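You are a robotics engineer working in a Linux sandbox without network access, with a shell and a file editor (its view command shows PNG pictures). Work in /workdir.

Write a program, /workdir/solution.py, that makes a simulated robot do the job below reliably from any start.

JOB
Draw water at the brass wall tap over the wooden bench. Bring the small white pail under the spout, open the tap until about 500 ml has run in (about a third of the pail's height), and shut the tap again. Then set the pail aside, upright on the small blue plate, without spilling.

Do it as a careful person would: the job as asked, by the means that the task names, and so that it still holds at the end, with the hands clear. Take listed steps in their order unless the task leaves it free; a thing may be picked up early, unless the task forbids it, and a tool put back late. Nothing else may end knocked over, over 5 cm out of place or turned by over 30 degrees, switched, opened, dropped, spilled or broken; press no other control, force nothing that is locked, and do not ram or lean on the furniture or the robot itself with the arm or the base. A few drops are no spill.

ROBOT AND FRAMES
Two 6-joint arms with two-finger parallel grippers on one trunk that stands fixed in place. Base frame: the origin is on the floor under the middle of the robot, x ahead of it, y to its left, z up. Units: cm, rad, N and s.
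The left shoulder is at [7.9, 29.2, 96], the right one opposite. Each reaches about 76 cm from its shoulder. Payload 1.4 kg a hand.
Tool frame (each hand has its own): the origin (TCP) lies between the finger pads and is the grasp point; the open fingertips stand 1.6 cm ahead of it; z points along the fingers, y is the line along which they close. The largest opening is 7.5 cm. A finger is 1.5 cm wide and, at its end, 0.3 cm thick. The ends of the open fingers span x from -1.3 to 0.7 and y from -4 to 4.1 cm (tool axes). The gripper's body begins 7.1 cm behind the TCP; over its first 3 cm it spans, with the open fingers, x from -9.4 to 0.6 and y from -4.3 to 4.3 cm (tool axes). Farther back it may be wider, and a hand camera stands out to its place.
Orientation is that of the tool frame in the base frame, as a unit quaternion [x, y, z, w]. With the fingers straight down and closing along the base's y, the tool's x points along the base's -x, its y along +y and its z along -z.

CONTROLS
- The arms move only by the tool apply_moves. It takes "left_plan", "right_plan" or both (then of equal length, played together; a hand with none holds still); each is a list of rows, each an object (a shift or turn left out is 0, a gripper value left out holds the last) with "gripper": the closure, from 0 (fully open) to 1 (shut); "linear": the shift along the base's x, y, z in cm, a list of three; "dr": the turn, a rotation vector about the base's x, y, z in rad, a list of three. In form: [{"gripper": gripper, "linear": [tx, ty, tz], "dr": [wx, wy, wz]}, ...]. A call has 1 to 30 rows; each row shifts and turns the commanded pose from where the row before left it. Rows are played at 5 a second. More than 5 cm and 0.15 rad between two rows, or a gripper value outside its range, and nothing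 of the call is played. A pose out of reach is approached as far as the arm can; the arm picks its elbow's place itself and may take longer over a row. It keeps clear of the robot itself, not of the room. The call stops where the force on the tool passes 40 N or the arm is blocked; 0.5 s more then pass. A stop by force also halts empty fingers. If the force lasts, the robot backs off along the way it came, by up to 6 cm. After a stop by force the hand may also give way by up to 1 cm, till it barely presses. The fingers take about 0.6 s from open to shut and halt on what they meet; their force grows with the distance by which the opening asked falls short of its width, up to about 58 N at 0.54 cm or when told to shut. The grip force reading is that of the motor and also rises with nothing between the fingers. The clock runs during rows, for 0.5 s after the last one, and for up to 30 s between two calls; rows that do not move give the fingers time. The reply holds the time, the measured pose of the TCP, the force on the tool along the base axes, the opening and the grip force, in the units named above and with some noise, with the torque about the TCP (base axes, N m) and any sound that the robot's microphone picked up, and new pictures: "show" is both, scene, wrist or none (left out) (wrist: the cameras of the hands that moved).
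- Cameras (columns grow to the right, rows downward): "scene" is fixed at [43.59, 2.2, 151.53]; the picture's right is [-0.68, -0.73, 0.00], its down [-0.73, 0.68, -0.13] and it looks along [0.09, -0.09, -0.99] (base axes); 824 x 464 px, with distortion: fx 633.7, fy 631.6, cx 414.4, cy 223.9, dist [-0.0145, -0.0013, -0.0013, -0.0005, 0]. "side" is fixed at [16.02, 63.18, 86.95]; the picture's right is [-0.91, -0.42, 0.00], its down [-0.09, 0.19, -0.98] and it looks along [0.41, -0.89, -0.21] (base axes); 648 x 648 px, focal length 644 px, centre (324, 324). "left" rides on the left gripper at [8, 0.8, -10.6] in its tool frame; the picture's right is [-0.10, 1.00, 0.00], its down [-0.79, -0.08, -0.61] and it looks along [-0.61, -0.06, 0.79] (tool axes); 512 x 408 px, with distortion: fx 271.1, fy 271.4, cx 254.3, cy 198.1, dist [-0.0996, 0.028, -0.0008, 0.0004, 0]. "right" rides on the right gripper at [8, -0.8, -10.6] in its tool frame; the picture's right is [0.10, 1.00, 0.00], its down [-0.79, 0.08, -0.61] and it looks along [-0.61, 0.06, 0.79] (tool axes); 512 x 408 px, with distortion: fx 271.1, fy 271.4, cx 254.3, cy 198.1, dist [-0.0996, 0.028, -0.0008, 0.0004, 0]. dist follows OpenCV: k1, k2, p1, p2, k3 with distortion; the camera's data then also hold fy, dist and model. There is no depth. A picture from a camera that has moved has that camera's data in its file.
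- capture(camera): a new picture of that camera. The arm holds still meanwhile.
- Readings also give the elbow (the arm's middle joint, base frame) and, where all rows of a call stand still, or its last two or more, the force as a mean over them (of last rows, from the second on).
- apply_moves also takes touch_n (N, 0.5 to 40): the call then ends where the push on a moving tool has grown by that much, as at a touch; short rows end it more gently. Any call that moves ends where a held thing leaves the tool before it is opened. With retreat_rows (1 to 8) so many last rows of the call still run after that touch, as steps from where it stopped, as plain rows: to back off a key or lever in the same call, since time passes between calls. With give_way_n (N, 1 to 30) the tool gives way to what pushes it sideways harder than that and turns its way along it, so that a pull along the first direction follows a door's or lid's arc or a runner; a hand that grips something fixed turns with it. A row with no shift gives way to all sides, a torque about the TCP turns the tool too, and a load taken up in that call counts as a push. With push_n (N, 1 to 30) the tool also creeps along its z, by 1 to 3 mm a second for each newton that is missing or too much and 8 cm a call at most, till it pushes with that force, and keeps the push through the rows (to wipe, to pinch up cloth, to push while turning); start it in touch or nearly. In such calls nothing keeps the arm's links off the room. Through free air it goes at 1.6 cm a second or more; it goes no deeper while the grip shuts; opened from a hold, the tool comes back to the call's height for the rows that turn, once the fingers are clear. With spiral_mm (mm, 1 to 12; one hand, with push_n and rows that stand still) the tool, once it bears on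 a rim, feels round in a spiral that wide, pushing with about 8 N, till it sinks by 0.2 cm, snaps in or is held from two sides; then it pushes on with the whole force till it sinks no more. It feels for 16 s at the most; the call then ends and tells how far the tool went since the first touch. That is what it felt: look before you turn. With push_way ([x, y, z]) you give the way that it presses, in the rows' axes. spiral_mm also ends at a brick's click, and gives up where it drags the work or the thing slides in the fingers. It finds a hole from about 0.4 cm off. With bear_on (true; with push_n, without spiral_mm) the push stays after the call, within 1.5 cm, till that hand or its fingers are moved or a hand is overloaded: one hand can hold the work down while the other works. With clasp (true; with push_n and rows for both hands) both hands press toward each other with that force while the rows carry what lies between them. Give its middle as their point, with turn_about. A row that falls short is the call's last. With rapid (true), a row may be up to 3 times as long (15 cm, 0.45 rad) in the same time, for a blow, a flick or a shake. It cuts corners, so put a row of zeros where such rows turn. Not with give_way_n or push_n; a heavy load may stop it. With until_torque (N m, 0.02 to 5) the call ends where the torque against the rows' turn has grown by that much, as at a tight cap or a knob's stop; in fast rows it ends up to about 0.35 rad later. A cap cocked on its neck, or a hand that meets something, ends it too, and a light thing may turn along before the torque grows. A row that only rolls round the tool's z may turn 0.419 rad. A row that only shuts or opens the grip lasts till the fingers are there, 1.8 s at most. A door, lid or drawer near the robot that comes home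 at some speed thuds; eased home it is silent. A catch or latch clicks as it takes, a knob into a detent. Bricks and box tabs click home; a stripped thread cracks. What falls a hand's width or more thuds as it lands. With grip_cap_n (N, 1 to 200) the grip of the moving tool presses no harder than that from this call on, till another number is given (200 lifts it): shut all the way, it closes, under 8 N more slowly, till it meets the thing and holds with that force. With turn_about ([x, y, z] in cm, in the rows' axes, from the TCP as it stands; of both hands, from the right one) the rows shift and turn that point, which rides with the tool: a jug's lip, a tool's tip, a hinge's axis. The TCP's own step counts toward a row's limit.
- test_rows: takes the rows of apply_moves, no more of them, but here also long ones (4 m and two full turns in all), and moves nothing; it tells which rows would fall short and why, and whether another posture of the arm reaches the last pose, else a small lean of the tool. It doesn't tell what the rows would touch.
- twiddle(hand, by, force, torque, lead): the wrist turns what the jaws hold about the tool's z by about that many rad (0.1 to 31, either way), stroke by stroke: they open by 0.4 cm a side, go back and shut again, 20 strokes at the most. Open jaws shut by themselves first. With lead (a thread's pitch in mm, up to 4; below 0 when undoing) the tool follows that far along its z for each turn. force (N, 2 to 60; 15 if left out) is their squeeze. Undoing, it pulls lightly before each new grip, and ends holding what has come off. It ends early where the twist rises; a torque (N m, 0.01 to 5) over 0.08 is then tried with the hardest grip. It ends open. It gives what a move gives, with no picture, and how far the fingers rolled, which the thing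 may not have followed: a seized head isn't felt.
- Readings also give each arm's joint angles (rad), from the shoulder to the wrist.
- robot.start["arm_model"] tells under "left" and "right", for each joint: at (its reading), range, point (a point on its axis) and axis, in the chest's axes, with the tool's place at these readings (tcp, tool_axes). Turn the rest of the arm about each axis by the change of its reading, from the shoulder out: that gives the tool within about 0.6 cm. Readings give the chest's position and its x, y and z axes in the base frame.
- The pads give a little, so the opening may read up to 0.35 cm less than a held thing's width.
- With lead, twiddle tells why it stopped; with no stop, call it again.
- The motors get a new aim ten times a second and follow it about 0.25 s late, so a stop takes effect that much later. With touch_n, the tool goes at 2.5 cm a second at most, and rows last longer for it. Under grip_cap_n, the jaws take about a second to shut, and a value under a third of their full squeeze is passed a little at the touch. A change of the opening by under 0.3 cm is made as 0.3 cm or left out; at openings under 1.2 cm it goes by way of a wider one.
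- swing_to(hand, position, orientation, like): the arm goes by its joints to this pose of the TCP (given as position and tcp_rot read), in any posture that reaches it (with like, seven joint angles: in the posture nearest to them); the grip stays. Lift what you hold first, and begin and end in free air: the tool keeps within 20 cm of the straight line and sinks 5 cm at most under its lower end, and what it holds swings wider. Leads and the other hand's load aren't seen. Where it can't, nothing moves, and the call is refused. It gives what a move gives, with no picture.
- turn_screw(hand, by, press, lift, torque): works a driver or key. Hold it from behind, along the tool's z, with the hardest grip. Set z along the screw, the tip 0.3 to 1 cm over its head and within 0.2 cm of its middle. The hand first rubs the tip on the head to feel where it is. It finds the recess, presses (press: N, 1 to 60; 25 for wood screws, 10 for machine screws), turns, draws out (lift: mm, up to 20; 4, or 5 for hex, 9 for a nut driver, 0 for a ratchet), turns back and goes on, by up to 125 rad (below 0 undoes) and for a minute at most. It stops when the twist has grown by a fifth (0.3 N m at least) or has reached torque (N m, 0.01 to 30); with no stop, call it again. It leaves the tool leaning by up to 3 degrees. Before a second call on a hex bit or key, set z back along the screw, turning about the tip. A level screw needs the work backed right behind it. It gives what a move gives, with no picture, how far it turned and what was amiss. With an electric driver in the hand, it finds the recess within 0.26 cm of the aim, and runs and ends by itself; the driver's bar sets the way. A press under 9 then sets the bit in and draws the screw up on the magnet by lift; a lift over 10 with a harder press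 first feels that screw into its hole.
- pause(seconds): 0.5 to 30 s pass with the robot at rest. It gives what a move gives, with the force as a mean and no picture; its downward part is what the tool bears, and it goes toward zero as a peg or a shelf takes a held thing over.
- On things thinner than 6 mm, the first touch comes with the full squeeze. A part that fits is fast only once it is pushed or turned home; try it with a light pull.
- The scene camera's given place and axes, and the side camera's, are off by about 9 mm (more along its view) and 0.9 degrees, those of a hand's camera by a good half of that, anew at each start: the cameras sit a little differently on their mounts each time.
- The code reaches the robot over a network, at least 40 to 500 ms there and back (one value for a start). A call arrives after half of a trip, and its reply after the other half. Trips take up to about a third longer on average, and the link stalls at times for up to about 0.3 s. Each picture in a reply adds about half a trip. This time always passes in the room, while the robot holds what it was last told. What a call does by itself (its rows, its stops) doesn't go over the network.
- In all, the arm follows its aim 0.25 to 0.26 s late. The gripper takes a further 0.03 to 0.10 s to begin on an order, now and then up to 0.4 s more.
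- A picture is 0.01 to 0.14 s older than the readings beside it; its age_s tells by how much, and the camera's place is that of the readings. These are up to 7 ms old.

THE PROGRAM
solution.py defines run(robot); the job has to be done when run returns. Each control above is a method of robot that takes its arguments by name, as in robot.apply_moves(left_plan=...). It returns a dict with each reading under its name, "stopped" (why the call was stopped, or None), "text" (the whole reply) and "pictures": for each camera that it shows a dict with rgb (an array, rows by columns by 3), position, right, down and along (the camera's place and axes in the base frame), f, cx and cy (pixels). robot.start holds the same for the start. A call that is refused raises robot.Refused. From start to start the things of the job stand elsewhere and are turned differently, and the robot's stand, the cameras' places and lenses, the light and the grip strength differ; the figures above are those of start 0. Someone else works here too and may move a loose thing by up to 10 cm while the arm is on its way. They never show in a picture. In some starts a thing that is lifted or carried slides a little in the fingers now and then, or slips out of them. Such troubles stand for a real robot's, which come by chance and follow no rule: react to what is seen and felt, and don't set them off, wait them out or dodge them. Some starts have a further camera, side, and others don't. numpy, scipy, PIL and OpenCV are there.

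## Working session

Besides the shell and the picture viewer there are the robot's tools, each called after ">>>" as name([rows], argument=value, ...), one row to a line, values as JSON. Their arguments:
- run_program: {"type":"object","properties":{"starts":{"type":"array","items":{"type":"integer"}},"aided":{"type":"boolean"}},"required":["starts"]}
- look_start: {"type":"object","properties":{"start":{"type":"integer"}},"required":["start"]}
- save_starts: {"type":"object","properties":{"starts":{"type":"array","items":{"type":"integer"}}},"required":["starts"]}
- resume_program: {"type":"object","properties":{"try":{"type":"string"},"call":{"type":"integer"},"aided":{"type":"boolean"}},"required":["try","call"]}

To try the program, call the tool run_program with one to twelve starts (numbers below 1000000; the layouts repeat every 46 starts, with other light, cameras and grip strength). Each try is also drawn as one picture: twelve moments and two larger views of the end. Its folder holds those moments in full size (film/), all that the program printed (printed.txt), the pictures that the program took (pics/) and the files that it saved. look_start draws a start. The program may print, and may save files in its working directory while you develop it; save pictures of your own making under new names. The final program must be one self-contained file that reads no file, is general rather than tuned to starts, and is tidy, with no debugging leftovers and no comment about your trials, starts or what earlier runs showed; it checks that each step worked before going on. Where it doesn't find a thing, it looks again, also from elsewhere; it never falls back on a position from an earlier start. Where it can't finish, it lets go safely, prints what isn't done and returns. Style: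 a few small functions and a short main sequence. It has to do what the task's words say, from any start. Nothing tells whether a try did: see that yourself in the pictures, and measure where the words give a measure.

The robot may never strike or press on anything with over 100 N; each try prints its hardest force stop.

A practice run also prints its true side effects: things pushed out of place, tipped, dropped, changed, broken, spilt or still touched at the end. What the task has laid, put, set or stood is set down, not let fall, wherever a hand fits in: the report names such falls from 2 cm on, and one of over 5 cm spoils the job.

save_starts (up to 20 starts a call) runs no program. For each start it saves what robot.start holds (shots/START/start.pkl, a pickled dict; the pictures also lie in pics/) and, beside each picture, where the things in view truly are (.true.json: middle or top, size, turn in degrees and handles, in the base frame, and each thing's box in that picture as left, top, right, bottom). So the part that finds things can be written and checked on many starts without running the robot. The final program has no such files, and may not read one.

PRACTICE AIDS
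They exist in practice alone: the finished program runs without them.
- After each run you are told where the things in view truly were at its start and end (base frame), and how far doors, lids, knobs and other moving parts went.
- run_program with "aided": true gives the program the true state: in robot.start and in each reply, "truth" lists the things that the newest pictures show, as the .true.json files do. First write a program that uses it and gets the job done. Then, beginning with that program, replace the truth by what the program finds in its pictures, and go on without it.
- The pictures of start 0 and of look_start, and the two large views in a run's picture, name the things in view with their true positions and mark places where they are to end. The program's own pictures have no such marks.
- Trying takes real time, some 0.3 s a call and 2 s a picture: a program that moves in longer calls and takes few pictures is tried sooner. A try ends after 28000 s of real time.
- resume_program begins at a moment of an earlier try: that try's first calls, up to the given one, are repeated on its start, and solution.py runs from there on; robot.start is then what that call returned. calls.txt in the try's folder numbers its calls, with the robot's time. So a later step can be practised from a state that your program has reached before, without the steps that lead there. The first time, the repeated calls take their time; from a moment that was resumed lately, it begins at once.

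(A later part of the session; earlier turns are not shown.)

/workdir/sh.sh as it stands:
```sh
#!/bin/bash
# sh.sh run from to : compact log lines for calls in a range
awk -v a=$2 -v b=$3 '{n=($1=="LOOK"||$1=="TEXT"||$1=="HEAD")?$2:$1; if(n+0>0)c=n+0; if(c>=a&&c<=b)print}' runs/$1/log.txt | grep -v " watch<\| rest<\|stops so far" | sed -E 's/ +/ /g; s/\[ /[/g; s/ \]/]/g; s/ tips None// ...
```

>>> run_program(starts=[4,41,3,16,10,33,24,14,35,29,34,44], aided=true)

```text
start 4: the program ran to its end; ended at 463 s after 260 calls; force stops 0; side effects: spilled 48 ml or g; something was spilt; picture: runs/042_start4/film.png
truly, at the start (base frame, cm): small berry pail middle [58.1, -20.8, 52.0], turned -117.0 degrees; side plate middle [58.5, 7.9, 46.2], turned -180.0 degrees; shower flow control middle [68.9, -22.5, 104.0], turned to 0.0 degrees (shut 0.0, open 90.0); tap head middle [69.1, 0.0, 73.5], turned to 0.0 degrees (shut 0.0, open 85.0)
truly, at the end (base frame, cm): small berry pail middle [59.5, 7.1, 52.7], turned -66.0 degrees; side plate middle [59.3, 7.4, 46.2], turned -179.0 degrees; shower flow control middle [68.9, -22.5, 104.0], turned to 0.0 degrees (shut 0.0, open 90.0)
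truly, parts that move: shower flow control turns from 0 (shut) to 90 (open) degrees: 0 at the start, 0 to 0 on the way, 0 at the end; tap head turns from 0 (shut) to 85 (open) degrees: 0 at the start, 0 to 21.8 on the way, 4.8 at the end
LEVEL head 6.0
LEVEL head 1.4
LEVEL 12.5 s, timed 290, gauge 190 (0.114) False
LEVEL 12.5 s, timed 290, gauge 256 (0.081) False
LEVEL head 3.1
LEVEL 21.6 s, timed 492, gauge 318 (0.083) True
LEVEL 21.6 s, timed 492, gauge 381 (0.062) True
LEVEL head 4.3
LEVEL head 1.6
LEVEL 24.8 s, timed 502, gauge 387 (0.074) True
LEVEL head 3.7
LEVEL 28.1 s, timed 503, gauge 0 (0.036) True
LEVEL 28.1 s, timed 503, gauge 512 (0.041) True
LEVEL 28.1 s, timed 508, gauge 501 (0.068) True
LEVEL off 0.4 lean 2.0
About 504 ml drawn; the tap is shut; the pail stands on the plate.

real 967 s, cpu 27 s, 156 MB

start 41: the program ran to its end; ended at 310 s after 184 calls; force stops 0; side effects: none; picture: runs/042_start41/film.png
truly, at the start (base frame, cm): small berry pail middle [54.5, -32.8, 52.0], turned 49.0 degrees; side plate middle [53.7, 9.9, 46.2], turned -32.0 degrees; shower flow control middle [68.9, -22.5, 104.0], turned to 0.0 degrees (shut 0.0, open 90.0); tap head middle [69.1, 0.0, 73.5], turned to 0.0 degrees (shut 0.0, open 85.0)
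truly, at the end (base frame, cm): small berry pail middle [54.7, 9.5, 52.7], turned 119.0 degrees; side plate middle [54.7, 9.6, 46.2], turned -35.0 degrees; shower flow control middle [68.9, -22.5, 104.0], turned to 0.0 degrees (shut 0.0, open 90.0)
truly, parts that move: shower flow control turns from 0 (shut) to 90 (open) degrees: 0 at the start, 0 to 0 on the way, 0 at the end; tap head turns from 0 (shut) to 85 (open) degrees: 0 at the start, 0 to 25.1 on the way, 0.5 at the end; shower heat control turns from 0 (shut) to 180 (open) degrees: 0 at the start, 0 to 0 on the way, 0 at the end
LEVEL head 5.1
LEVEL head 1.4
LEVEL 12.2 s, timed 283, gauge 251 (0.111) False
LEVEL head 1.5
LEVEL 22.4 s, timed 511, gauge 452 (0.077) True
LEVEL 22.4 s, timed 481, gauge 435 (0.111) True
LEVEL off 0.5 lean 2.5
About 458 ml drawn; the tap is shut; the pail stands on the plate.

real 499 s, cpu 19 s, 156 MB

start 3: the program ran to its end; ended at 391 s after 190 calls; force stops 0; side effects: none; picture: runs/042_start3/film.png
truly, at the start (base frame, cm): small berry pail middle [44.9, -15.1, 52.0], turned -76.0 degrees; side plate middle [44.1, 4.1, 46.2], turned 177.0 degrees; tap head middle [69.1, 0.0, 73.5], turned to 0.0 degrees (shut 0.0, open 85.0)
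truly, at the end (base frame, cm): small berry pail middle [44.3, 3.7, 52.7], turned -90.0 degrees; side plate middle [44.2, 4.0, 46.2], turned 177.0 degrees
truly, parts that move: tap head turns from 0 (shut) to 85 (open) degrees: 0 at the start, 0 to 21.6 on the way, -0 at the end; shower flow control turns from 0 (shut) to 90 (open) degrees: 0 at the start, 0 to 0 on the way, 0 at the end
LEVEL head -0.6
LEVEL 12.4 s, timed 288, gauge 110 (0.081) False
LEVEL 12.4 s, timed 288, gauge 125 (0.065) False
LEVEL 12.4 s, timed 288, gauge 110 (0.049) False
LEVEL head -2.6
LEVEL 44.0 s, timed 392, gauge 562 (0.073) False
LEVEL 44.0 s, timed 392, gauge 602 (0.067) False
LEVEL held up 151 hold<carry<serve<wor
LEVEL 44.0 s, timed 602, gauge 562 (0.101) True
LEVEL off 0.9 lean 2.2
About 582 ml drawn; the tap is shut; the pail stands on the plate.

real 551 s, cpu 20 s, 155 MB

start 16: the program ran to its end; ended at 359 s after 209 calls; force stops 0; side effects: none; picture: runs/042_start16/film.png
truly, at the start (base frame, cm): small berry pail middle [60.9, -20.0, 52.0], turned -158.0 degrees; side plate middle [46.3, 9.0, 46.2], turned 106.0 degrees; shower flow control middle [68.9, -17.5, 104.0], turned to 0.0 degrees (shut 0.0, open 90.0); tap head middle [69.1, 5.0, 73.5], turned to 0.0 degrees (shut 0.0, open 85.0); shower heat control middle [68.9, -42.5, 104.0], turned to 0.0 degrees (shut 0.0, open 180.0)
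truly, at the end (base frame, cm): small berry pail middle [46.9, 8.6, 52.7], turned -116.0 degrees; side plate middle [46.6, 8.7, 46.2], turned 108.0 degrees; shower flow control middle [68.9, -17.5, 104.0], turned to 0.0 degrees (shut 0.0, open 90.0); shower heat control middle [68.9, -42.5, 104.0], turned to 0.0 degrees (shut 0.0, open 180.0)
truly, parts that move: shower flow control turns from 0 (shut) to 90 (open) degrees: 0 at the start, 0 to 0 on the way, 0 at the end; tap head turns from 0 (shut) to 85 (open) degrees: 0 at the start, 0 to 20.4 on the way, 1.8 at the end; shower heat control turns from 0 (shut) to 180 (open) degrees: 0 at the start, 0 to 0 on the way, 0 at the end
LEVEL head 5.4
LEVEL head 3.9
LEVEL 12.5 s, timed 290, gauge 235 (0.106) False
LEVEL head 5.4
LEVEL head 2.0
LEVEL 22.6 s, timed 509, gauge 446 (0.097) True
LEVEL 22.6 s, timed 478, gauge 462 (0.123) True
LEVEL off 0.7 lean 2.5
About 470 ml drawn; the tap is shut; the pail stands on the plate.

real 636 s, cpu 21 s, 155 MB

start 10: the program ran to its end; ended at 357 s after 210 calls; force stops 0; side effects: none; picture: runs/042_start10/film.png
truly, at the start (base frame, cm): small berry pail middle [53.1, -33.3, 52.0], turned 32.0 degrees; side plate middle [50.4, 5.0, 46.2], turned 101.0 degrees; shower flow control middle [63.9, -22.5, 104.0], turned to 0.0 degrees (shut 0.0, open 90.0); tap head middle [64.1, 0.0, 73.5], turned to 0.0 degrees (shut 0.0, open 85.0)
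truly, at the end (base frame, cm): small berry pail middle [51.5, 4.2, 52.9], turned 103.0 degrees; side plate middle [51.3, 4.4, 46.2], turned 99.0 degrees; shower flow control middle [63.9, -22.5, 104.0], turned to 0.0 degrees (shut 0.0, open 90.0)
truly, parts that move: shower flow control turns from 0 (shut) to 90 (open) degrees: 0 at the start, 0 to 0 on the way, 0 at the end; tap head turns from 0 (shut) to 85 (open) degrees: 0 at the start, 0 to 26 on the way, 0.5 at the end
LEVEL head 7.5
LEVEL head -0.1
LEVEL 12.4 s, timed 288, gauge 329 (0.106) False
LEVEL held up 120 hold<fill<work
LEVEL head 4.1
LEVEL head 0.4
LEVEL 21.1 s, timed 500, gauge 518 (0.080) True
LEVEL 21.1 s, timed 509, gauge 545 (0.122) True
LEVEL off 0.7 lean 4.2
About 527 ml drawn; the tap is shut; the pail stands on the plate.

real 591 s, cpu 22 s, 155 MB

start 33: the program ran to its end; ended at 298 s after 187 calls; force stops 0; side effects: spilled 60 ml or g; something was spilt; picture: runs/042_start33/film.png
truly, at the start (base frame, cm): small berry pail middle [45.4, -39.5, 52.0], turned 101.0 degrees; side plate middle [51.1, 1.8, 46.2], turned 75.0 degrees; shower flow control middle [63.9, -27.5, 104.0], turned to 0.0 degrees (shut 0.0, open 90.0); tap head middle [64.1, -5.0, 73.5], turned to 0.0 degrees (shut 0.0, open 85.0)
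truly, at the end (base frame, cm): small berry pail middle [51.8, 1.5, 52.7], turned 178.0 degrees; side plate middle [51.5, 1.6, 46.2], turned 75.0 degrees; shower flow control middle [63.9, -27.5, 104.0], turned to 0.0 degrees (shut 0.0, open 90.0); tap head middle [64.1, -5.0, 73.5], turned to 5.3 degrees (shut 0.0, open 85.0)
truly, parts that move: shower flow control turns from 0 (shut) to 90 (open) degrees: 0 at the start, 0 to 0 on the way, 0 at the end; tap head turns from 0 (shut) to 85 (open) degrees: 0 at the start, 0 to 22 on the way, 5.3 at the end
LEVEL head 5.7
LEVEL head -1.0
LEVEL 11.8 s, timed 274, gauge 313 (0.123) False
LEVEL head 3.6
LEVEL 21.2 s, timed 502, gauge 414 (0.088) True
LEVEL 21.2 s, timed 458, gauge 435 (0.136) True
LEVEL off 0.9 lean 1.7
About 447 ml drawn; the tap is shut; the pail stands on the plate.

real 666 s, cpu 24 s, 157 MB

start 24: the program ran to its end; ended at 400 s after 194 calls; force stops 0; side effects: none; picture: runs/042_start24/film.png
truly, at the start (base frame, cm): small berry pail middle [53.0, -22.4, 52.0], turned 91.0 degrees; side plate middle [53.7, 3.4, 46.2], turned -139.0 degrees; shower flow control middle [63.9, -22.5, 104.0], turned to 0.0 degrees (shut 0.0, open 90.0); tap head middle [64.1, 0.0, 73.5], turned to 0.0 degrees (shut 0.0, open 85.0)
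truly, at the end (base frame, cm): small berry pail middle [54.2, 2.9, 52.7], turned 148.0 degrees; side plate middle [54.0, 3.1, 46.2], turned -140.0 degrees; shower flow control middle [63.9, -22.5, 104.0], turned to 0.0 degrees (shut 0.0, open 90.0)
truly, parts that move: shower flow control turns from 0 (shut) to 90 (open) degrees: 0 at the start, 0 to 0 on the way, 0 at the end; tap head turns from 0 (shut) to 85 (open) degrees: 0 at the start, 0 to 26.8 on the way, -0 at the end
TROUBLE 20.4 the pail is not where it was
LEVEL head -2.9
LEVEL 12.4 s, timed 288, gauge 170 (0.111) False
LEVEL 12.4 s, timed 288, gauge 205 (0.100) False
LEVEL head -2.1
LEVEL 22.5 s, timed 499, gauge 251 (0.086) True
LEVEL 22.5 s, timed 499, gauge 240 (0.078) True
LEVEL head -3.3
TROUBLE 353.7 the left arm stopped: stopped in row 8 (left hand): the arm was blocked; the commanded pose is now the measured one
LEVEL 46.0 s, timed 492, gauge 717 (0.110) True
LEVEL 46.0 s, timed 492, gauge 723 (0.099) True
LEVEL off 0.4 lean 2.5
About 723 ml drawn; the tap is shut; the pail stands on the plate.

real 645 s, cpu 25 s, 157 MB

start 14: the program ran to its end; ended at 340 s after 206 calls; force stops 0; side effects: none; picture: runs/042_start14/film.png
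truly, at the start (base frame, cm): small berry pail middle [44.6, -20.7, 52.0], turned 62.0 degrees; side plate middle [50.0, 8.4, 46.2], turned -168.0 degrees; shower flow control middle [63.9, -17.5, 104.0], turned to 0.0 degrees (shut 0.0, open 90.0); tap head middle [64.1, 5.0, 73.5], turned to 0.0 degrees (shut 0.0, open 85.0); shower heat control middle [63.9, -42.5, 104.0], turned to 0.0 degrees (shut 0.0, open 180.0)
truly, at the end (base frame, cm): small berry pail middle [50.2, 7.8, 52.7], turned 112.0 degrees; side plate middle [50.1, 8.0, 46.2], turned -165.0 degrees; shower flow control middle [63.9, -17.5, 104.0], turned to 0.0 degrees (shut 0.0, open 90.0); shower heat control middle [63.9, -42.5, 104.0], turned to 0.0 degrees (shut 0.0, open 180.0); tap head middle [64.1, 5.0, 73.5], turned to 1.1 degrees (shut 0.0, open 85.0)
truly, parts that move: shower flow control turns from 0 (shut) to 90 (open) degrees: 0 at the start, 0 to 0 on the way, 0 at the end; tap head turns from 0 (shut) to 85 (open) degrees: 0 at the start, 0 to 18.6 on the way, 1.1 at the end; shower heat control turns from 0 (shut) to 180 (open) degrees: 0 at the start, 0 to 0 on the way, 0 at the end
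LEVEL head 3.7
LEVEL 12.0 s, timed 278, gauge 91 (0.117) False
LEVEL 12.0 s, timed 278, gauge 130 (0.055) False
LEVEL 12.0 s, timed 278, gauge 115 (0.089) False
The water line is unclear; going by the time that the tap ran.
LEVEL head 3.9
LEVEL 21.6 s, timed 501, gauge 246 (0.125) True
LEVEL 21.6 s, timed 501, gauge 251 (0.118) True
LEVEL head 1.9
LEVEL 42.5 s, timed 493, gauge 534 (0.098) True
LEVEL 42.5 s, timed 514, gauge 529 (0.135) True
LEVEL off 0.6 lean 2.1
About 521 ml drawn; the tap is shut; the pail stands on the plate.

real 669 s, cpu 23 s, 155 MB

start 35: the program ran to its end; ended at 338 s after 196 calls; force stops 0; side effects: small berry pail is still touched; picture: runs/042_start35/film.png
truly, at the start (base frame, cm): small berry pail middle [48.2, -22.9, 52.0], turned 135.0 degrees; side plate middle [38.8, 18.9, 46.2], turned 87.0 degrees; shower flow control middle [63.9, -22.5, 104.0], turned to 0.0 degrees (shut 0.0, open 90.0); tap head middle [64.1, 0.0, 73.5], turned to 0.0 degrees (shut 0.0, open 85.0); shower heat control middle [63.9, -47.5, 104.0], turned to 0.0 degrees (shut 0.0, open 180.0)
truly, at the end (base frame, cm): small berry pail middle [53.4, 3.9, 52.1], turned -177.0 degrees; side plate middle [38.8, 18.9, 46.2], turned 87.0 degrees; tap head middle [64.1, 0.0, 73.5], turned to 1.5 degrees (shut 0.0, open 85.0); dining bench middle [49.0, -8.0, 22.5], turned -90.0 degrees; shower flow control middle [63.9, -22.5, 104.0], turned to 0.0 degrees (shut 0.0, open 90.0)
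truly, parts that move: shower flow control turns from 0 (shut) to 90 (open) degrees: 0 at the start, 0 to 0 on the way, 0 at the end; tap head turns from 0 (shut) to 85 (open) degrees: 0 at the start, 0 to 19.5 on the way, 1.5 at the end; shower heat control turns from 0 (shut) to 180 (open) degrees: 0 at the start, 0 to 0 on the way, 0 at the end
TROUBLE 17.5 the pail is not where it was
LEVEL head 1.4
LEVEL 12.5 s, timed 290, gauge 120 (0.116) False
LEVEL 12.5 s, timed 290, gauge 175 (0.118) False
LEVEL 12.5 s, timed 290, gauge 135 (0.060) False
The water line is unclear; going by the time that the tap ran.
LEVEL head -0.1
LEVEL 21.4 s, timed 496, gauge 256 (0.111) True
LEVEL 21.4 s, timed 496, gauge 271 (0.107) True
LEVEL head 0.3
LEVEL 39.5 s, timed 501, gauge 534 (0.090) True
TROUBLE 336.9 row 11 steps farther than a row can; nothing moved
TROUBLE 336.9 row 11 steps farther than a row can; nothing moved
TROUBLE 336.9 row 12 steps farther than a row can; nothing moved
TROUBLE 336.9 row 13 steps farther than a row can; nothing moved
TROUBLE 336.9 row 13 steps farther than a row can; nothing moved
TROUBLE 336.9 row 14 steps farther than a row can; nothing moved
TROUBLE 336.9 row 14 steps farther than a row can; nothing moved
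About 517 ml drawn; the tap is shut; NOT DONE: the filled pail is not standing on the plate.

real 495 s, cpu 20 s, 151 MB

start 29: the program ran to its end; ended at 418 s after 201 calls; force stops 0; side effects: none; picture: runs/042_start29/film.png
truly, at the start (base frame, cm): small berry pail middle [37.9, -26.2, 52.0], turned 98.0 degrees; side plate middle [46.5, -1.8, 46.2], turned -107.0 degrees; shower flow control middle [58.9, -22.5, 104.0], turned to 0.0 degrees (shut 0.0, open 90.0); tap head middle [59.1, 0.0, 73.5], turned to 0.0 degrees (shut 0.0, open 85.0); shower heat control middle [58.9, -47.5, 104.0], turned to 0.0 degrees (shut 0.0, open 180.0)
truly, at the end (base frame, cm): small berry pail middle [46.8, -2.2, 52.7], turned 148.0 degrees; side plate middle [46.7, -2.1, 46.2], turned -107.0 degrees; shower flow control middle [58.9, -22.5, 104.0], turned to 0.0 degrees (shut 0.0, open 90.0); shower heat control middle [58.9, -47.5, 104.0], turned to 0.0 degrees (shut 0.0, open 180.0); tap head middle [59.1, 0.0, 73.5], turned to 4.5 degrees (shut 0.0, open 85.0)
truly, parts that move: shower flow control turns from 0 (shut) to 90 (open) degrees: 0 at the start, 0 to 0 on the way, 0 at the end; tap head turns from 0 (shut) to 85 (open) degrees: 0 at the start, 0 to 19.8 on the way, 4.5 at the end; shower heat control turns from 0 (shut) to 180 (open) degrees: 0 at the start, 0 to 0 on the way, 0 at the end
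LEVEL head -0.0
LEVEL 12.7 s, timed 295, gauge 160 (0.103) False
LEVEL 12.7 s, timed 295, gauge 155 (0.086) False
LEVEL head 1.0
LEVEL 36.4 s, timed 444, gauge 360 (0.103) True
LEVEL head -0.8
LEVEL 44.8 s, timed 495, gauge 484 (0.068) True
LEVEL 44.8 s, timed 490, gauge 557 (0.107) True
LEVEL off 0.7 lean 1.8
About 523 ml drawn; the tap is shut; the pail stands on the plate.

real 737 s, cpu 24 s, 156 MB

start 34: the program ran to its end; ended at 464 s after 255 calls; force stops 0; side effects: none; picture: runs/042_start34/film.png
truly, at the start (base frame, cm): small berry pail middle [50.3, -22.6, 52.0], turned 167.0 degrees; side plate middle [47.9, -0.6, 46.2], turned -94.0 degrees; shower flow control middle [63.9, -27.5, 104.0], turned to 0.0 degrees (shut 0.0, open 90.0); tap head middle [64.1, -5.0, 73.5], turned to 0.0 degrees (shut 0.0, open 85.0); shower heat control middle [63.9, -52.5, 104.0], turned to 0.0 degrees (shut 0.0, open 180.0)
truly, at the end (base frame, cm): small berry pail middle [49.8, 0.8, 52.7], turned -157.0 degrees; side plate middle [49.5, 0.7, 46.2], turned -117.0 degrees; shower flow control middle [63.9, -27.5, 104.0], turned to 0.0 degrees (shut 0.0, open 90.0); tap head middle [64.1, -5.0, 73.5], turned to 0.4 degrees (shut 0.0, open 85.0); shower heat control middle [63.9, -52.5, 104.0], turned to 0.0 degrees (shut 0.0, open 180.0)
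truly, parts that move: shower flow control turns from 0 (shut) to 90 (open) degrees: 0 at the start, 0 to 0 on the way, 0 at the end; tap head turns from 0 (shut) to 85 (open) degrees: 0 at the start, 0 to 17.6 on the way, 0.4 at the end; shower heat control turns from 0 (shut) to 180 (open) degrees: 0 at the start, 0 to 0 on the way, 0 at the end
LEVEL head 7.7
LEVEL head 0.1
LEVEL 12.7 s, timed 295, gauge 225 (0.110) False
LEVEL head -0.1
LEVEL 22.3 s, timed 499, gauge 355 (0.092) True
LEVEL head 4.9
LEVEL head -2.0
TROUBLE 350.4 the left arm stopped: stopped in row 7 (left hand): the arm was blocked; the commanded pose is now the measured one
LEVEL held up 199 hold<carry<serve<wor
LEVEL held up 205 hold<carry<serve<wor
LEVEL held up 213 hold<carry<serve<wor
LEVEL held up 226 hold<carry<serve<wor
LEVEL 25.7 s, timed 492, gauge 446 (0.123) True
LEVEL off 0.5 lean 1.2
About 469 ml drawn; the tap is shut; the pail stands on the plate.

real 707 s, cpu 23 s, 156 MB

start 44: the program ran to its end; ended at 418 s after 252 calls; force stops 0; side effects: none; picture: runs/042_start44/film.png
truly, at the start (base frame, cm): small berry pail middle [59.0, -7.3, 52.0], turned -85.0 degrees; side plate middle [53.0, 14.1, 46.2], turned -53.0 degrees; shower flow control middle [68.9, -17.5, 104.0], turned to 0.0 degrees (shut 0.0, open 90.0); tap head middle [69.1, 5.0, 73.5], turned to 0.0 degrees (shut 0.0, open 85.0)
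truly, at the end (base frame, cm): small berry pail middle [53.7, 13.7, 52.7], turned -40.0 degrees; side plate middle [53.5, 13.8, 46.2], turned -54.0 degrees; shower flow control middle [68.9, -17.5, 104.0], turned to 0.0 degrees (shut 0.0, open 90.0)
truly, parts that move: shower flow control turns from 0 (shut) to 90 (open) degrees: 0 at the start, 0 to 0 on the way, 0 at the end; tap head turns from 0 (shut) to 85 (open) degrees: 0 at the start, 0 to 24.4 on the way, 1.4 at the end
LEVEL held up 62 hold<carry<fill<work
LEVEL head 7.0
LEVEL head 0.9
LEVEL 12.4 s, timed 288, gauge 339 (0.091) False
LEVEL head 4.3
LEVEL head 1.2
LEVEL 20.8 s, timed 495, gauge 381 (0.083) True
LEVEL head 4.7
LEVEL head 2.1
TROUBLE 371.1 the left arm stopped: stopped in row 8 (left hand): the arm was blocked; the commanded pose is now the measured one
LEVEL 23.8 s, timed 502, gauge 479 (0.111) True
LEVEL off 0.4 lean 2.0
About 490 ml drawn; the tap is shut; the pail stands on the plate.

real 762 s, cpu 24 s, 156 MB
```

```bash
cd /workdir && ./sh.sh 042_start35 183 200 250; echo; ./sh.sh 042_start44 208 226 250; echo; ./sh.sh 042_start34 186 214 250
```

```text
LOOK 183 right t323.6 measure<fill<work {'tap': 0.93, 'plate': 0.55, 'pail': 0.71} fix [-0.68 -1.28 0.68] [-4.12 -1.04 0.28]
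 head -0.0 (true 1.5) plate [39.42 19.43] true [38.8, 18.9, 46.2] pail [55.87 2.65 52.31] lean 1.8 true [55.5, 2.3, 52.4] 4
LEVEL 39.5 s, timed 501, gauge 534 (0.090) True
 184 l t326.8 hold<carry to [56.87 8.1 57.53] err [-0.45 0.17 -0.51] [1.1 1.8 0.3] F [-0.8, -0.2, -2.6] w 0.8 el 1.44 ht -8/51 lag [4.5 -2.5 6.5 -7.7 -11.9 -0.3] slack 5.6
 185 l t329.5 hold<carry to [56.87 8.1 57.53] err [-0.72 0.18 -0.59] [0.8 1.7 0.] F [0.3, 0.5, -2.6] w 0.8 el 1.452 ht -9/51 lag [4.4 -2.3 6. -6.9 -10.9 -0.] slack 7.0
 186 l t332.5 hold<carry to [56.87 8.1 57.53] err [-0.55 0.25 -0.64] [1.2 1.7 -0.1] F [1.5, -1.6, -1.5] w 0.8 el 1.443 ht -9/51 lag [4.2 -2.3 5.9 -7.3 -11.1 -0.1] slack 8.1
LOOK 187 right t333.4 hold<carry<serve<work {'tap': 0.95, 'plate': 0.55, 'pail': 0.74} fix [-0.48 -1.24 0.57] [-4.09 -1. 0.28]
 head -0.0 (true 1.5) plate [39.57 19.45] true [38.8, 18.9, 46.2] pail [54.99 3.79 52.] lean 1.3 true [54.3, 3.2, 52.3] 3
 188 l t336.9 hold<carry to [55.75 8.88 57.61] err [-0.5 0.36 -1.1] [1.6 2.5 0.] F [-3.7, 2.0, -2.7] w 0.74 el 1.496 ht -8/50 lag [5. -2.9 6.6 -8.1 -12.9 -0.1] slack 8.1
TROUBLE 336.9 row 11 steps farther than a row can; nothing moved
TROUBLE 336.9 row 11 steps farther than a row can; nothing moved
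TROUBLE 336.9 row 12 steps farther than a row can; nothing moved
TROUBLE 336.9 row 13 steps farther than a row can; nothing moved
TROUBLE 336.9 row 13 steps farther than a row can; nothing moved
TROUBLE 336.9 row 14 steps farther than a row can; nothing moved
TROUBLE 336.9 row 14 steps farther than a row can; nothing moved
About 517 ml drawn; the tap is shut; NOT DONE: the filled pail is not standing on the plate.

 208 r grip 0 -> 1.01 16.3
 209 r t347.5 work_tap<check_shut<fi to [65.34 4.97 74.73] err [0. 0. 0.] [-0. 0. -0.] F [-2.5, -0.9, 1.3] w 1.01 el 0.953 ht 5/71 lag [0. 0.1 -0.6 0.1 0.6 0.4] 
 HEAD 210 348.3 5.1
 211 r t350.2 work_tap<check_shut<fi to [65.31 6.84 74.73] err [-0.12 -1.04 -0.08] [-3.4 1. -1.] F [-8.7, -7.2, 5.5] w 1.21 el 0.473 ht -8/70 lag [0.1 1.1 -0.5 3.6 -0.4 1.3] 
 212 r t351.5 work_tap<check_shut<fi to [65.31 5.39 74.73] err [0.11 -0.07 -0.01] [-0.5 -0.6 -0.8] F [11.5, 10.1, -1.0] w 1.13 el 0.773 ht -3/71 lag [-0.1 0.2 -0.6 0.7 1.2 1.1] 
 213 r grip 4.5 -> 4.52 0.0
 214 r t355.7 let_go<work_tap<check_ to [59.62 5.76 80.52] err [-0.08 -0.14 -1.76] [0.1 2.6 1.4] F [7.4, 7.3, -4.0] w 4.52 el 1.248 ht -2/69 lag [0.1 0.3 1.2 0.8 -1.3 -0.1] 
 215 r t356.9 let_go<work_tap<check_ to [59.62 5.76 80.52] err [-0.13 -0.05 -0.13] [0.2 -0.2 -0.] F [4.0, 3.2, -2.6] w 4.52 el 1.265 ht -3/71 lag [0.2 0.3 1.3 0.7 -1.1 -0.1] 
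 216 r grip 7.5 -> 7.49 0.0
LOOK 218 right t362.9 check_shut<fill<work {'tap': 0.92, 'plate': 0.45, 'pail': 0.67} fix [0.36 -1.02 0.89] [-0.41 0.43 -2.63]
 head 2.1 (true 1.4) plate [53.11 13.91] true [53.0, 14.1, 46.2] pail [63.18 5.81 56.25] lean 13.7 true [63.2, 6.1, 55.7] 11
LEVEL head 2.1
 219 l t364.8 hold<fill to [64.16 12.67 61.1] err [-0.29 0.18 -0.45] [-0.4 -0.4 -0.4] F [5.8, -1.0, -14.0] w 0.82 el 1.346 ht -17/65 lag [2.9 -1.4 5.6 -4.1 -7.9 -0.2] 
 220 l t366.4 hold<fill to [63.73 12.83 61.1] err [-0.65 0.39 -0.69] [0.5 0.8 -0.2] F [2.5, 0.2, -9.6] w 0.82 el 1.375 ht -13/60 lag [3.5 -1.8 6.3 -4.3 -8.9 -0.1] 
 221 l t368.4 hold<fill to [63.73 12.83 61.1] err [-0.31 0.19 -0.39] [1. 1.1 0.1] F [1.5, -1.4, -11.9] w 0.82 el 1.358 ht -13/60 lag [3.4 -1.8 6. -4.7 -9.1 -0.3] slack 0.8
 TEXT 222 stopped in row 8 (left hand): the arm was blocked; the commanded pose is now the measured one ['stopped in row 8 (left hand): the arm was blocked; the commanded pose is now the measured one']
 222 l t371.1 hold<fill to [63.32 12.98 61.12] err [-1.07 0.56 -1.39] [2. 2.8 -0.3] F [0.8, 0.4, 0.4] w 0.82 el 1.365 ht -10/55 lag [0. 0. 0. -0. 0. 0.] slack 7.1
TROUBLE 371.1 the left arm stopped: stopped in row 8 (left hand): the arm was blocked; the commanded pose is now the measured one
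 223 l t373.3 hold<carry to [61.88 13.9 60.26] err [0.78 -0.55 1.47] [-2.3 -3.2 -0.2] F [5.1, -1.5, -12.9] w 0.82 el 1.393 ht -10/55 lag [2.6 -1.2 4.5 -2.4 -5.8 -0.1] 
 224 l t374.6 hold<carry to [61.88 13.9 60.26] err [0.05 -0.16 0.65] [-0.5 -0.8 -0.4] F [-6.0, 2.8, -3.7] w 0.82 el 1.389 ht -9/53 lag [2.6 -1.1 3.9 -1.9 -5. 0.2] 
 225 l t375.8 hold<carry to [61.88 13.9 60.26] err [0.26 -0.09 0.77] [0. -0.4 -0.] F [-3.2, 1.9, -4.3] w 0.82 el 1.372 ht -8/52 lag [2.3 -1. 3.1 -1.9 -4.6 0.2] 
 226 l t377.4 hold<carry to [61.54 14.24 60.8] err [0.11 -0.15 -0.16] [-1. -0.9 0.1] F [-2.1, 1.0, -7.7] w 0.82 el 1.351 ht -7/49 lag [2.2 -0.8 3.3 -0.9 -3.6 0.] 

 186 l t345.5 hold<fill to [59.06 2.09 59.82] err [-0.54 0.52 -0.74] [1.1 0.7 0.3] F [2.6, -0.6, -10.1] w 0.78 el 1.309 ht -17/57 lag [3.2 -2.5 5.7 -6.3 -7.4 0.4] 
 187 l t347.7 hold<fill to [59.06 2.09 59.82] err [-0.4 0.3 -0.52] [0.9 0.9 0.1] F [1.8, -0.9, -8.6] w 0.78 el 1.299 ht -17/57 lag [3.4 -2.6 5.9 -6.9 -7.9 0.3] slack 0.4
 TEXT 188 stopped in row 7 (left hand): the arm was blocked; the commanded pose is now the measured one ['stopped in row 7 (left hand): the arm was blocked; the commanded pose is now the measured one']
 188 l t350.4 hold<fill to [59.06 2.09 59.82] err [-1.11 0.83 -1.43] [2.7 2.9 0.2] F [-1.9, 1.2, 0.6] w 0.78 el 1.297 ht -16/54 lag [0. 0. 0. -0. 0. 0.] slack 7.3
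TROUBLE 350.4 the left arm stopped: stopped in row 7 (left hand): the arm was blocked; the commanded pose is now the measured one
 189 l t352.8 hold<carry to [57.54 3.23 58.81] err [0.8 -0.7 1.16] [-2.5 -2.5 -0.] F [-3.2, 3.2, -3.2] w 0.78 el 1.309 ht -16/54 lag [2.6 -1.9 4.7 -4.3 -5.4 0.4] 
 190 l t354.4 hold<carry to [57.54 3.23 58.81] err [0.1 -0.21 0.47] [-0.8 -0.3 0.3] F [-1.0, 0.8, -7.0] w 0.78 el 1.309 ht -15/52 lag [2.5 -1.7 4.2 -3.5 -5.1 0.1] 
 191 l t356.2 hold<carry to [57.14 3.53 59.24] err [-0.12 0.08 0.13] [-0.2 -0.3 -0.1] F [-0.6, 0.7, -8.0] w 0.78 el 1.309 ht -12/48 lag [2.6 -1.8 4.1 -3.3 -4.8 0.2] 
 192 l t357.8 hold<carry to [56.74 3.82 59.69] err [-0.07 -0. 0.16] [0.1 -0.4 -0.2] F [-3.1, 2.9, -5.7] w 0.78 el 1.283 ht -10/45 lag [2.7 -1.8 4. -3.3 -4.5 0.3] 
 193 l t359.4 hold<carry to [56.35 4.1 60.15] err [0.21 -0.19 0.35] [-0.3 -0.4 -0.1] F [-1.4, 1.4, -8.7] w 0.78 el 1.237 ht -7/42 lag [2.5 -1.6 3.6 -2.8 -4.1 0.4] 
 194 l t361.0 hold<carry to [55.96 4.38 60.62] err [0.12 0. 0.2] [-0.1 -0.4 -0.2] F [-0.3, 0.5, -7.2] w 0.78 el 1.204 ht -4/39 lag [2.4 -1.6 3.4 -2.7 -3.8 0.6] 
LOOK 195 right t362.0 hold<carry<serve<work {'tap': 0.92, 'plate': 0.27, 'pail': 0.7} fix [-0.66 -0.59 0.49] [-3.15 1.22 -0.47]
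 head -0.0 (true 0.4) pail [53.85 -0.14 55.82] lean 12.6 true [53.4, -0.6, 56.0] 14
 196 l t364.1 hold<carry to [55.28 4.96 60.75] err [0.9 -0.71 0.32] [-1.4 -2. 0.3] F [15.4, -10.0, -19.6] w 0.78 el 1.236 ht -4/41 lag [1.5 -0.9 3.1 -1.3 -1.6 0.1] 
 197 l t365.6 hold<carry to [55.28 4.96 60.75] err [0.94 -0.48 0.4] [-1.7 -2.1 0.7] F [13.7, -9.0, -18.5] w 0.81 el 1.248 ht -4/41 lag [0.5 -0.4 2.7 0.4 0.5 -0.7] 
 198 l t367.1 hold<carry to [55.28 4.96 60.75] err [0.98 -0.46 0.66] [-1.5 -2.8 1.1] F [17.2, -11.2, -20.9] w 0.83 el 1.258 ht -3/41 lag [-0.5 0.1 2. 1.9 3.3 -1.8] 
 199 l t369.4 relax<hold<carry to [58.45 2.8 64.24] err [-1.63 1.14 -2.09] [2.2 2.4 0.4] F [-4.0, 2.9, -2.4] w 0.78 el 1.196 ht -3/41 lag [1.6 -1.1 2.1 -2.2 -2.4 -0.4] 
LEVEL held up 199 hold<carry<serve<wor
LOOK 200 right t370.4 hold<carry<serve<work {'tap': 0.92, 'plate': 0.3, 'pail': 0.69} fix [-0.6 -0.58 0.46] [-3.15 1.23 -0.47]
 head -0.0 (true 0.4) pail [55.08 -0.97 57.8] lean 9.4 true [54.4, -1.2, 57.4] 13
 201 l t372.5 hold<carry to [56.01 4.53 61.38] err [0.28 -0.4 0.32] [-0.7 -0.3 -0.4] F [1.4, -1.8, -6.3] w 0.78 el 1.21 ht -4/39 lag [1.3 -0.7 1.7 -1.4 -2.2 0.1] 
 202 l t374.1 hold<carry to [55.19 5.15 60.58] err [1.01 -0.95 0.81] [-2.3 -3. 0.] F [5.4, -4.2, -7.9] w 0.78 el 1.239 ht -5/40 lag [0.3 0.2 0.9 0.8 0.8 0.] 
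 203 l t375.7 hold<carry to [55.19 5.15 60.58] err [0.95 -0.91 0.74] [-2.3 -2.9 0.1] F [3.7, -3.0, -8.1] w 0.78 el 1.241 ht -5/40 lag [-0.6 1.1 0.2 3.1 3.7 -0.] 
 204 l t377.3 hold<carry to [55.19 5.15 60.58] err [0.88 -0.85 0.9] [-1.5 -1.7 0.1] F [4.6, -4.9, -9.2] w 0.78 el 1.216 ht -4/39 lag [-1.5 2. -0.7 4.6 5.5 -0.1] 
 205 l t380.1 relax<hold<carry to [57.62 3.41 63.43] err [-1.45 0.67 -1.8] [1.2 1.8 0.2] F [-1.5, 0.0, -5.3] w 0.78 el 1.216 ht -4/40 lag [1.4 -0.7 1.8 -1.2 -1.8 -0.2] 
LEVEL held up 205 hold<carry<serve<wor
LOOK 206 right t381.1 hold<carry<serve<work {'tap': 0.91, 'plate': 0.27, 'pail': 0.72} fix [-0.65 -0.6 0.47] [-3.17 1.22 -0.48]
 head -0.0 (true 0.4) pail [54.05 -0.68 56.88] lean 11.7 true [53.5, -1.2, 56.9] 13
 207 l t383.1 hold<carry to [55.57 4.65 60.88] err [0.62 -0.49 0.66] [-1.2 -1.2 0.] F [2.6, -2.9, -6.7] w 0.78 el 1.223 ht -5/40 lag [0.8 -0.2 1.1 -0. -0.6 -0.2] 
 208 l t384.6 hold<carry to [55.57 4.65 60.88] err [0.59 -0.46 0.53] [-1.3 -1.3 -0.] F [-2.3, 0.9, -2.8] w 0.78 el 1.229 ht -5/40 lag [0.2 0.3 0.6 1.2 0.7 -0.2] 
 209 l t385.9 hold<carry to [55.57 4.65 60.88] err [0.58 -0.46 0.55] [-1.1 -1.4 0.] F [3.5, -2.4, -7.6] w 0.78 el 1.229 ht -5/40 lag [-0.3 0.7 0.1 2.3 2.1 -0.2] 
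 210 l t387.6 hold<carry to [54.98 5.22 60.14] err [1.1 -0.97 1.19] [-2. -2.6 0.] F [2.4, -3.5, -4.8] w 0.78 el 1.234 ht -5/40 lag [-1.4 1.7 -1.1 4.3 4.6 -0.2] 
 211 l t389.1 hold<carry to [54.98 5.22 60.14] err [1.03 -0.92 1.14] [-1.7 -2.1 -0.] F [-3.4, -0.7, 0.1] w 0.78 el 1.225 ht -5/39 lag [-2.5 2.6 -2.3 5.9 6.8 -0.3] 
 212 l t390.8 hold<carry to [54.98 5.22 60.14] err [0.95 -0.86 0.93] [-1.6 -1.8 0.] F [-1.8, -1.3, -0.1] w 0.78 el 1.223 ht -5/39 lag [-3.4 3.5 -3.2 7.5 8.6 -0.3] 
 213 l t393.6 relax<hold<carry to [55.82 4.93 61.5] err [0.27 -0.71 -0.26] [-2.3 -1.8 0.2] F [-0.3, -1.1, -4.5] w 0.78 el 1.225 ht -5/40 lag [-0.3 0.7 0.3 2.3 1.8 -0.2] 
LEVEL held up 213 hold<carry<serve<wor
LOOK 214 right t394.5 hold<carry<serve<work {'tap': 0.91, 'plate': 0.27, 'pail': 0.68} fix [-0.69 -0.64 0.48] [-3.16 1.23 -0.48]
 head -0.0 (true 0.4) pail [53.84 -0.8 56.48] lean 11.4 true [53.5, -1.2, 56.6] 13
```

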